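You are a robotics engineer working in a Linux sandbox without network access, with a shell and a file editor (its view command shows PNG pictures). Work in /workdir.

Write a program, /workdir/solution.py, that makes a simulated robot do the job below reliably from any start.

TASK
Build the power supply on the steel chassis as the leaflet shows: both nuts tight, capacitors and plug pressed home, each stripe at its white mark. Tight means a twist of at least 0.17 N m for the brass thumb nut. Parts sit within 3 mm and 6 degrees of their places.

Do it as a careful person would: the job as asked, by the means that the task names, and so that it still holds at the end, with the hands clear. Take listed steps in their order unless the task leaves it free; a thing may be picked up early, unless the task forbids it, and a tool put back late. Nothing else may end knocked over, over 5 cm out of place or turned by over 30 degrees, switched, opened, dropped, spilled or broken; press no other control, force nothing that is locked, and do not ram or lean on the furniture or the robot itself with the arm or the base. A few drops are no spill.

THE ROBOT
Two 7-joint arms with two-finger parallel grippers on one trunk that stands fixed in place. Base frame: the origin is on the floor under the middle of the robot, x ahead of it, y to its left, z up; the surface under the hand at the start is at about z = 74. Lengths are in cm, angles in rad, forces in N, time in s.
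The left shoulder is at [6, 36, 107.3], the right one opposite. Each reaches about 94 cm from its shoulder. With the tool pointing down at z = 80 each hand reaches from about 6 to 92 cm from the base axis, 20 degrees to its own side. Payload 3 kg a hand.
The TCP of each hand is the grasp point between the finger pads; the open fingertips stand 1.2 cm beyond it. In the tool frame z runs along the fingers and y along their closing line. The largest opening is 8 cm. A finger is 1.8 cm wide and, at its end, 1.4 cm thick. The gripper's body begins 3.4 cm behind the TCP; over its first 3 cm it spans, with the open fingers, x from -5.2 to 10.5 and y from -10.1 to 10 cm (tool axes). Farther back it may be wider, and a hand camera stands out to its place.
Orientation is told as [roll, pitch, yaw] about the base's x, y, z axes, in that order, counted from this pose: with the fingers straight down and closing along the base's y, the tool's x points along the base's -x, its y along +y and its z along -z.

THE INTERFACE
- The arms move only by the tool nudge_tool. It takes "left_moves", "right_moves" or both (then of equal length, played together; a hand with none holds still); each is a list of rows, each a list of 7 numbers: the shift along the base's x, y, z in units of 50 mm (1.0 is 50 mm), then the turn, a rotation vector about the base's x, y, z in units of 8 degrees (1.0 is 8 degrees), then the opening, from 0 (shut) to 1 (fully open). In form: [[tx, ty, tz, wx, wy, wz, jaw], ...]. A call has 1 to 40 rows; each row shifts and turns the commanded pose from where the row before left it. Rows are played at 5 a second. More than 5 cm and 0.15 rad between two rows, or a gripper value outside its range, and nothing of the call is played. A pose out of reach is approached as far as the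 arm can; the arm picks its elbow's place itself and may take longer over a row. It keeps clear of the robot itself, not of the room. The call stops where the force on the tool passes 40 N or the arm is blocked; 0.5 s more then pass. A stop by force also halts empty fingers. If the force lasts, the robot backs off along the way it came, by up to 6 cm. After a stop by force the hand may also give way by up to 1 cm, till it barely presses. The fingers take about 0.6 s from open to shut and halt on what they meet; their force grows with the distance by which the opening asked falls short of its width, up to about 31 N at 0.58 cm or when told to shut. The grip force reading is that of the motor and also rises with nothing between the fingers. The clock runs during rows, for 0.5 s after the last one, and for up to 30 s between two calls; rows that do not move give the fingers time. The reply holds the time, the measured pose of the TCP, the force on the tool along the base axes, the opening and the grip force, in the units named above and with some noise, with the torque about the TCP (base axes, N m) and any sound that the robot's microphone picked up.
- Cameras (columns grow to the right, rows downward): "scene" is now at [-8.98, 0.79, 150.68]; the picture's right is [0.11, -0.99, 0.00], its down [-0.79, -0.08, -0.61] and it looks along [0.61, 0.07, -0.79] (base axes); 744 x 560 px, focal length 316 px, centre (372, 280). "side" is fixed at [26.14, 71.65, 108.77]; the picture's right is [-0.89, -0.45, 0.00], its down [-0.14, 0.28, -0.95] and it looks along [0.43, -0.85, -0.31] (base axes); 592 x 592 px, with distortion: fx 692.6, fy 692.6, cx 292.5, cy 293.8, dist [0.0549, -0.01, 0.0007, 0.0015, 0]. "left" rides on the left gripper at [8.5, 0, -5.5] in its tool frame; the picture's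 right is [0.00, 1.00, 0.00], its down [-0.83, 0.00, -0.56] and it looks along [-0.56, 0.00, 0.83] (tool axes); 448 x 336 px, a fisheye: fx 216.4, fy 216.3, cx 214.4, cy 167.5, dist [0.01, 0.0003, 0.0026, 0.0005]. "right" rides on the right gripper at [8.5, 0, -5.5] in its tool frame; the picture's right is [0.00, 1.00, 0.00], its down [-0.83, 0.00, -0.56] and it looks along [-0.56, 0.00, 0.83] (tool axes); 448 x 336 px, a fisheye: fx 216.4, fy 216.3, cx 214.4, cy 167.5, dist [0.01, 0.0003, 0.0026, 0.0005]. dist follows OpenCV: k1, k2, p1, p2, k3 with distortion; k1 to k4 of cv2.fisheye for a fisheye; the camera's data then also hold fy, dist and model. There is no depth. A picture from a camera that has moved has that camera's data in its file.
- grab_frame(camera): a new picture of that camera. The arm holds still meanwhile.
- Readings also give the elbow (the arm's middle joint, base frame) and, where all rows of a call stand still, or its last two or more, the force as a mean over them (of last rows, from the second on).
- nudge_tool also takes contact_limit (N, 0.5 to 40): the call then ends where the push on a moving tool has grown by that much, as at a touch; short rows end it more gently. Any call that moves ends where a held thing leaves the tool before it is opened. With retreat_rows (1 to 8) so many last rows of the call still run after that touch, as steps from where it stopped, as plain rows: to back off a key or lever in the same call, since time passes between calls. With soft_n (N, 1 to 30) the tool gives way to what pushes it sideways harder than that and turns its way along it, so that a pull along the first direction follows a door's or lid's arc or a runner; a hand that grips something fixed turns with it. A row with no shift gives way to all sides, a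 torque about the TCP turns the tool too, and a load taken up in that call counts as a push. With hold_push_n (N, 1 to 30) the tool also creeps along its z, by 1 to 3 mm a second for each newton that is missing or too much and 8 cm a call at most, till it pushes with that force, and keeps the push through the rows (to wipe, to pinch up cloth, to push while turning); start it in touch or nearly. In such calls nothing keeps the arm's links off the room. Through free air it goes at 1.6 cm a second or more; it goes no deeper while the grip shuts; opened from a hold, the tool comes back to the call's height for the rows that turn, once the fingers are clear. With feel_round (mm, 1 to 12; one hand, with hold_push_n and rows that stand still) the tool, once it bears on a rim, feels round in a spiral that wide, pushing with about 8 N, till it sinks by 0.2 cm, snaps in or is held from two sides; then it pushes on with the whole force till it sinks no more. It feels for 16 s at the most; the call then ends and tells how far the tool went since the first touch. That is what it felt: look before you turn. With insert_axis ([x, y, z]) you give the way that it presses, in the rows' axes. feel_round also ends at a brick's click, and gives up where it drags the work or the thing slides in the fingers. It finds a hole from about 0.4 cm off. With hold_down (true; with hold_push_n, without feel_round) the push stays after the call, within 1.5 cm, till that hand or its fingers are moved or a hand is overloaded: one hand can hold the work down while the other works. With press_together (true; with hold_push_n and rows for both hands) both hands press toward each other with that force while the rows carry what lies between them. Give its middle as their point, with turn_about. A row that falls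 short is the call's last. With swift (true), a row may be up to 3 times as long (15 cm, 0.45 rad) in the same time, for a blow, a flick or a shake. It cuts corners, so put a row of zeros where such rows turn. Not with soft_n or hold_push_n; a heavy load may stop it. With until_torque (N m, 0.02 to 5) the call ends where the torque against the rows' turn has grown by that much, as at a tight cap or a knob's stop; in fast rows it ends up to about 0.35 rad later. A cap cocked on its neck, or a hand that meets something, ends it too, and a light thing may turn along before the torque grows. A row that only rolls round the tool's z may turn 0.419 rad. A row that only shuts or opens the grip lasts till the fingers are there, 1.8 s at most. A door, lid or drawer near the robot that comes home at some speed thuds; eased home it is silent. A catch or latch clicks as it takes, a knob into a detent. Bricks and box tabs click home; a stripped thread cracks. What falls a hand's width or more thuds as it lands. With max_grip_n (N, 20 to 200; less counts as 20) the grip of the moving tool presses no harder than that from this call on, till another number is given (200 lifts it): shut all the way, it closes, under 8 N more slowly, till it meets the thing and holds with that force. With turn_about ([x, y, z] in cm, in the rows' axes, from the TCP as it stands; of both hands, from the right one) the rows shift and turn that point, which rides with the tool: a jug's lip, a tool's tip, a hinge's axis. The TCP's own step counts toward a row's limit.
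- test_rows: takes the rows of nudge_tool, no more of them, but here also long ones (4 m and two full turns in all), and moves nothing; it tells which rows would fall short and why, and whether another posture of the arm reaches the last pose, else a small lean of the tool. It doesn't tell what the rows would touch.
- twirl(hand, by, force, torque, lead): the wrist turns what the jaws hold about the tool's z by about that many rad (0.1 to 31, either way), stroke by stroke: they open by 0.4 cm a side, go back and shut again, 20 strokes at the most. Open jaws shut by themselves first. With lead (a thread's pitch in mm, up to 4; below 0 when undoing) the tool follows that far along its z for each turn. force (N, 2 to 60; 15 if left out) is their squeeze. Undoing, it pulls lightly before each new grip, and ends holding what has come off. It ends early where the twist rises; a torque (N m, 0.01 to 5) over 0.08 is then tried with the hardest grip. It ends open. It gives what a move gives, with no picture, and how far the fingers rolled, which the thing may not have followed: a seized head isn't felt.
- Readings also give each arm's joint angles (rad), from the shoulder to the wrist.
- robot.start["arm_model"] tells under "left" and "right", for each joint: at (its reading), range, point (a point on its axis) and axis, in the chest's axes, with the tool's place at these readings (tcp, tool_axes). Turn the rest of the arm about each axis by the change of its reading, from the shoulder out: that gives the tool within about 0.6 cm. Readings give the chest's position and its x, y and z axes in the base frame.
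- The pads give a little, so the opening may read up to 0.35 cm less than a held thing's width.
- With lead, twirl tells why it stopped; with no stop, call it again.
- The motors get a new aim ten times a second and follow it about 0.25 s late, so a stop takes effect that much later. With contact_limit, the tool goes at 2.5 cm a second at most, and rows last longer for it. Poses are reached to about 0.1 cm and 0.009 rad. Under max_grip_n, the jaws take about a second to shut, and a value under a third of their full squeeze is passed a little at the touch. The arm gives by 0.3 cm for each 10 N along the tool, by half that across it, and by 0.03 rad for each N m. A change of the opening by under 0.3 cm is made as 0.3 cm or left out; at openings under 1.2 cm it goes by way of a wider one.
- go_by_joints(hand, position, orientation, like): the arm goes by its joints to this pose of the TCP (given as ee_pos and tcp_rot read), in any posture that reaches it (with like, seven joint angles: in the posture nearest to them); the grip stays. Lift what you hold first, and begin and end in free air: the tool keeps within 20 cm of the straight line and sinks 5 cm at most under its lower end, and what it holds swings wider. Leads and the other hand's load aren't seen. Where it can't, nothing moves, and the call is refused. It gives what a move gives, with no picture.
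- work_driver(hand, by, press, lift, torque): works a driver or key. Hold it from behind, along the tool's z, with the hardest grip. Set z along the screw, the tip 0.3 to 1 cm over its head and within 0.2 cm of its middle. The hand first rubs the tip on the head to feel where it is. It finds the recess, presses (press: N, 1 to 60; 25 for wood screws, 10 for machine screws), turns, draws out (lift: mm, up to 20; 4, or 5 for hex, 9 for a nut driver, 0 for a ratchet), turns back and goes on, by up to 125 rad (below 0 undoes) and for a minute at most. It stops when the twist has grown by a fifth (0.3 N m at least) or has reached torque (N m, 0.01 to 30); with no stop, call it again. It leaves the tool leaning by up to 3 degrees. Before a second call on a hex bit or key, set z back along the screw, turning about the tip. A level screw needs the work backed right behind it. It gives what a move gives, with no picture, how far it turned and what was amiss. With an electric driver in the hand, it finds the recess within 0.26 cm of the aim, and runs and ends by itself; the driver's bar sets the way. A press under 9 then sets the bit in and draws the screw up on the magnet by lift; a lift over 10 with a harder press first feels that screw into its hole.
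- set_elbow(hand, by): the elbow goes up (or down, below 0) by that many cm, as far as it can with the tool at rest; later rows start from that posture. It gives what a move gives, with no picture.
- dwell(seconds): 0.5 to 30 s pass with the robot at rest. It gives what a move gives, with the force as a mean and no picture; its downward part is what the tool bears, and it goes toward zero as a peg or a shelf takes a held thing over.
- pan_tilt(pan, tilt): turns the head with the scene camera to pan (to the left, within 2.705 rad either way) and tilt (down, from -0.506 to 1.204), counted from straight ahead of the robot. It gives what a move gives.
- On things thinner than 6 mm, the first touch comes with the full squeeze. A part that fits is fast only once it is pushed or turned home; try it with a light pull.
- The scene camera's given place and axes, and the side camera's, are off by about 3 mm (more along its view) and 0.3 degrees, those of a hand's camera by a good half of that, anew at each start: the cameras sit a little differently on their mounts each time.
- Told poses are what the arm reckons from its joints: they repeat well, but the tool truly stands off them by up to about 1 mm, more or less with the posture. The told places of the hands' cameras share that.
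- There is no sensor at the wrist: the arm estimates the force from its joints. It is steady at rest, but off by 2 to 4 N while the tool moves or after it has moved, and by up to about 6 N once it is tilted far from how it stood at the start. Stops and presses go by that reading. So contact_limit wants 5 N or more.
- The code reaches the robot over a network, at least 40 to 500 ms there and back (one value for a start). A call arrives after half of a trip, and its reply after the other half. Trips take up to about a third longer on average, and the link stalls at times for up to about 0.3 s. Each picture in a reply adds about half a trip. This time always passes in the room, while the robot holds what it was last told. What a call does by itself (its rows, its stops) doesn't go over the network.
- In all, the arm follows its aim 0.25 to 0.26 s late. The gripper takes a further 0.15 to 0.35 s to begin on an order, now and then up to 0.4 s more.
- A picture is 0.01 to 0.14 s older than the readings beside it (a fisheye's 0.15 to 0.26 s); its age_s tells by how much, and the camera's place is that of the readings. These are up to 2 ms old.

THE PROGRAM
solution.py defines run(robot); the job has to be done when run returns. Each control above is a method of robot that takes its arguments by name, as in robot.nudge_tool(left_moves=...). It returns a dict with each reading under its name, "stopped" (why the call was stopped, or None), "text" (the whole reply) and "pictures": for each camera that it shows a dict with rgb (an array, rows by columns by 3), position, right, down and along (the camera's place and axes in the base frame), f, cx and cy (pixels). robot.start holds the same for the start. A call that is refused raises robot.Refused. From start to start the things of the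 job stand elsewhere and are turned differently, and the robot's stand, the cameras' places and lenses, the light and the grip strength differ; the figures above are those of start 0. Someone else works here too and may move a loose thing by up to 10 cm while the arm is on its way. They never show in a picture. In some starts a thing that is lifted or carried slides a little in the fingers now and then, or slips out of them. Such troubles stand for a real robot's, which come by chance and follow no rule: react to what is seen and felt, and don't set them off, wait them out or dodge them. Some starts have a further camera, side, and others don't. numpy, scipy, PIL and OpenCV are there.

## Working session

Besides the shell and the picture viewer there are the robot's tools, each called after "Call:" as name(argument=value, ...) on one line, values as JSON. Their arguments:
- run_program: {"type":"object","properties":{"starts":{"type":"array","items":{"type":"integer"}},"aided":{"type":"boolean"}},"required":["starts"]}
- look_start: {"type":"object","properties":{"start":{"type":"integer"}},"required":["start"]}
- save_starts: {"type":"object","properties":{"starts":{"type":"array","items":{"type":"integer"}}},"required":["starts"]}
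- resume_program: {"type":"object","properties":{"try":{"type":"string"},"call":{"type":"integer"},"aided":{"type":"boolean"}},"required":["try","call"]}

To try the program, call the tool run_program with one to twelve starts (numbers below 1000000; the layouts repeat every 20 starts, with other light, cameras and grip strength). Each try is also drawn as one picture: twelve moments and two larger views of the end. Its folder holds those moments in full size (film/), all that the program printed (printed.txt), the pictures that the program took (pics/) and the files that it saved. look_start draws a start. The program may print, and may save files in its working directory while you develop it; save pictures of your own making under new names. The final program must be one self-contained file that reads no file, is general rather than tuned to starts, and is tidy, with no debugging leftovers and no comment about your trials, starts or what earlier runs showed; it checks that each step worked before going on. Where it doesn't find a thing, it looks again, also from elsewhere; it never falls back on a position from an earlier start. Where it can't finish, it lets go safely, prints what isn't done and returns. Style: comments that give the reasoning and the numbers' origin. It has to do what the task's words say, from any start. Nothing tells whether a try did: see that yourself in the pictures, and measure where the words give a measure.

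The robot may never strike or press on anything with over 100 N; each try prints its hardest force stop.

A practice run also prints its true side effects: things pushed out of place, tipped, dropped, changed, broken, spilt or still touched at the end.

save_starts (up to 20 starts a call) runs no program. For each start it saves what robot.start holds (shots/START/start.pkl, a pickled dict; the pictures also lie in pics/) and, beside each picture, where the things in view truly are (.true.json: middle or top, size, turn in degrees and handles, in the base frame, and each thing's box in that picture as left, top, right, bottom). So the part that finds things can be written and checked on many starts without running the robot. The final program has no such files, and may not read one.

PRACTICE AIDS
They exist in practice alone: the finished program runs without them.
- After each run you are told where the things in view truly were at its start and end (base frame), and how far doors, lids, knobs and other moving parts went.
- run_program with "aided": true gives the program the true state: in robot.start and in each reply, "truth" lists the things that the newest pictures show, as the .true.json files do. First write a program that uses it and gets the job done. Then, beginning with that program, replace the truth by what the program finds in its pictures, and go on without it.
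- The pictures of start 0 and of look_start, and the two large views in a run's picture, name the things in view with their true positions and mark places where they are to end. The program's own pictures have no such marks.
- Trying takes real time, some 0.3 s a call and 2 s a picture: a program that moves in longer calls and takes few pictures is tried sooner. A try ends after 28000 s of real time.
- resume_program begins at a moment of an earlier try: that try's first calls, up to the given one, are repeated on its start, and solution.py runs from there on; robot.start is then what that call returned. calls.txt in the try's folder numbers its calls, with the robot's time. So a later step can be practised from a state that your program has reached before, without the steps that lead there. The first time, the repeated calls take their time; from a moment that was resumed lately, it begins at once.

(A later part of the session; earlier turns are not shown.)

View /workdir/tmp/m.png

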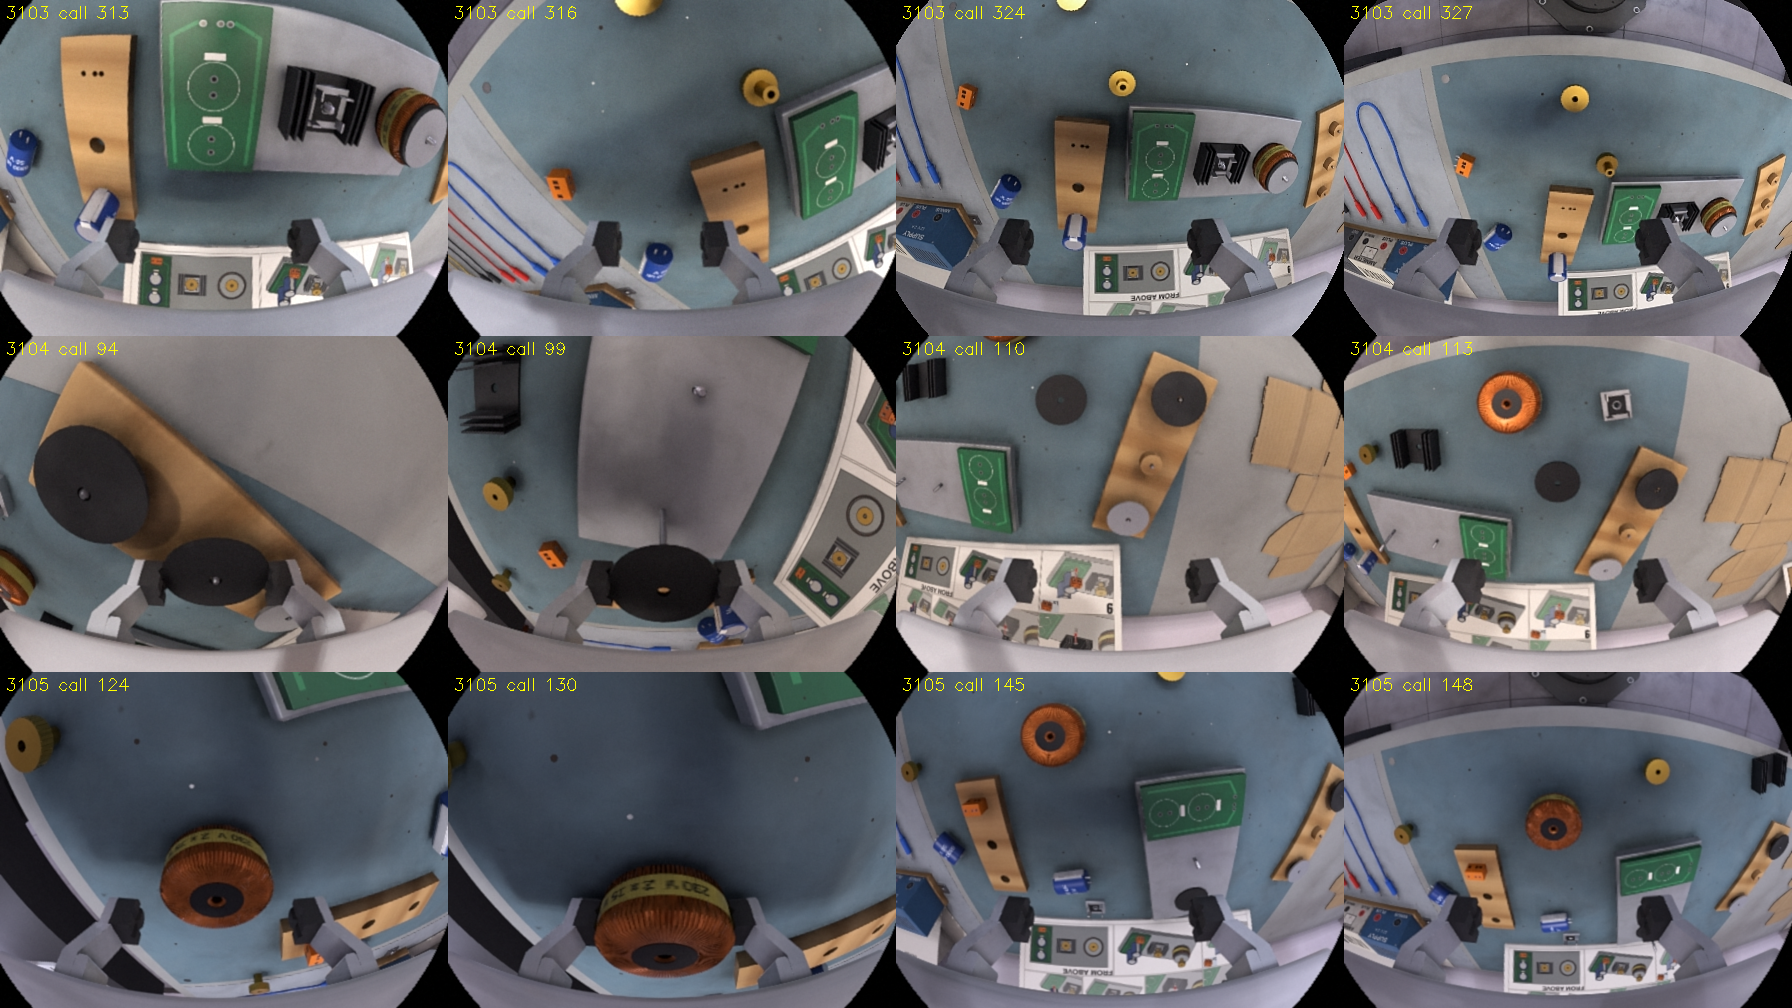

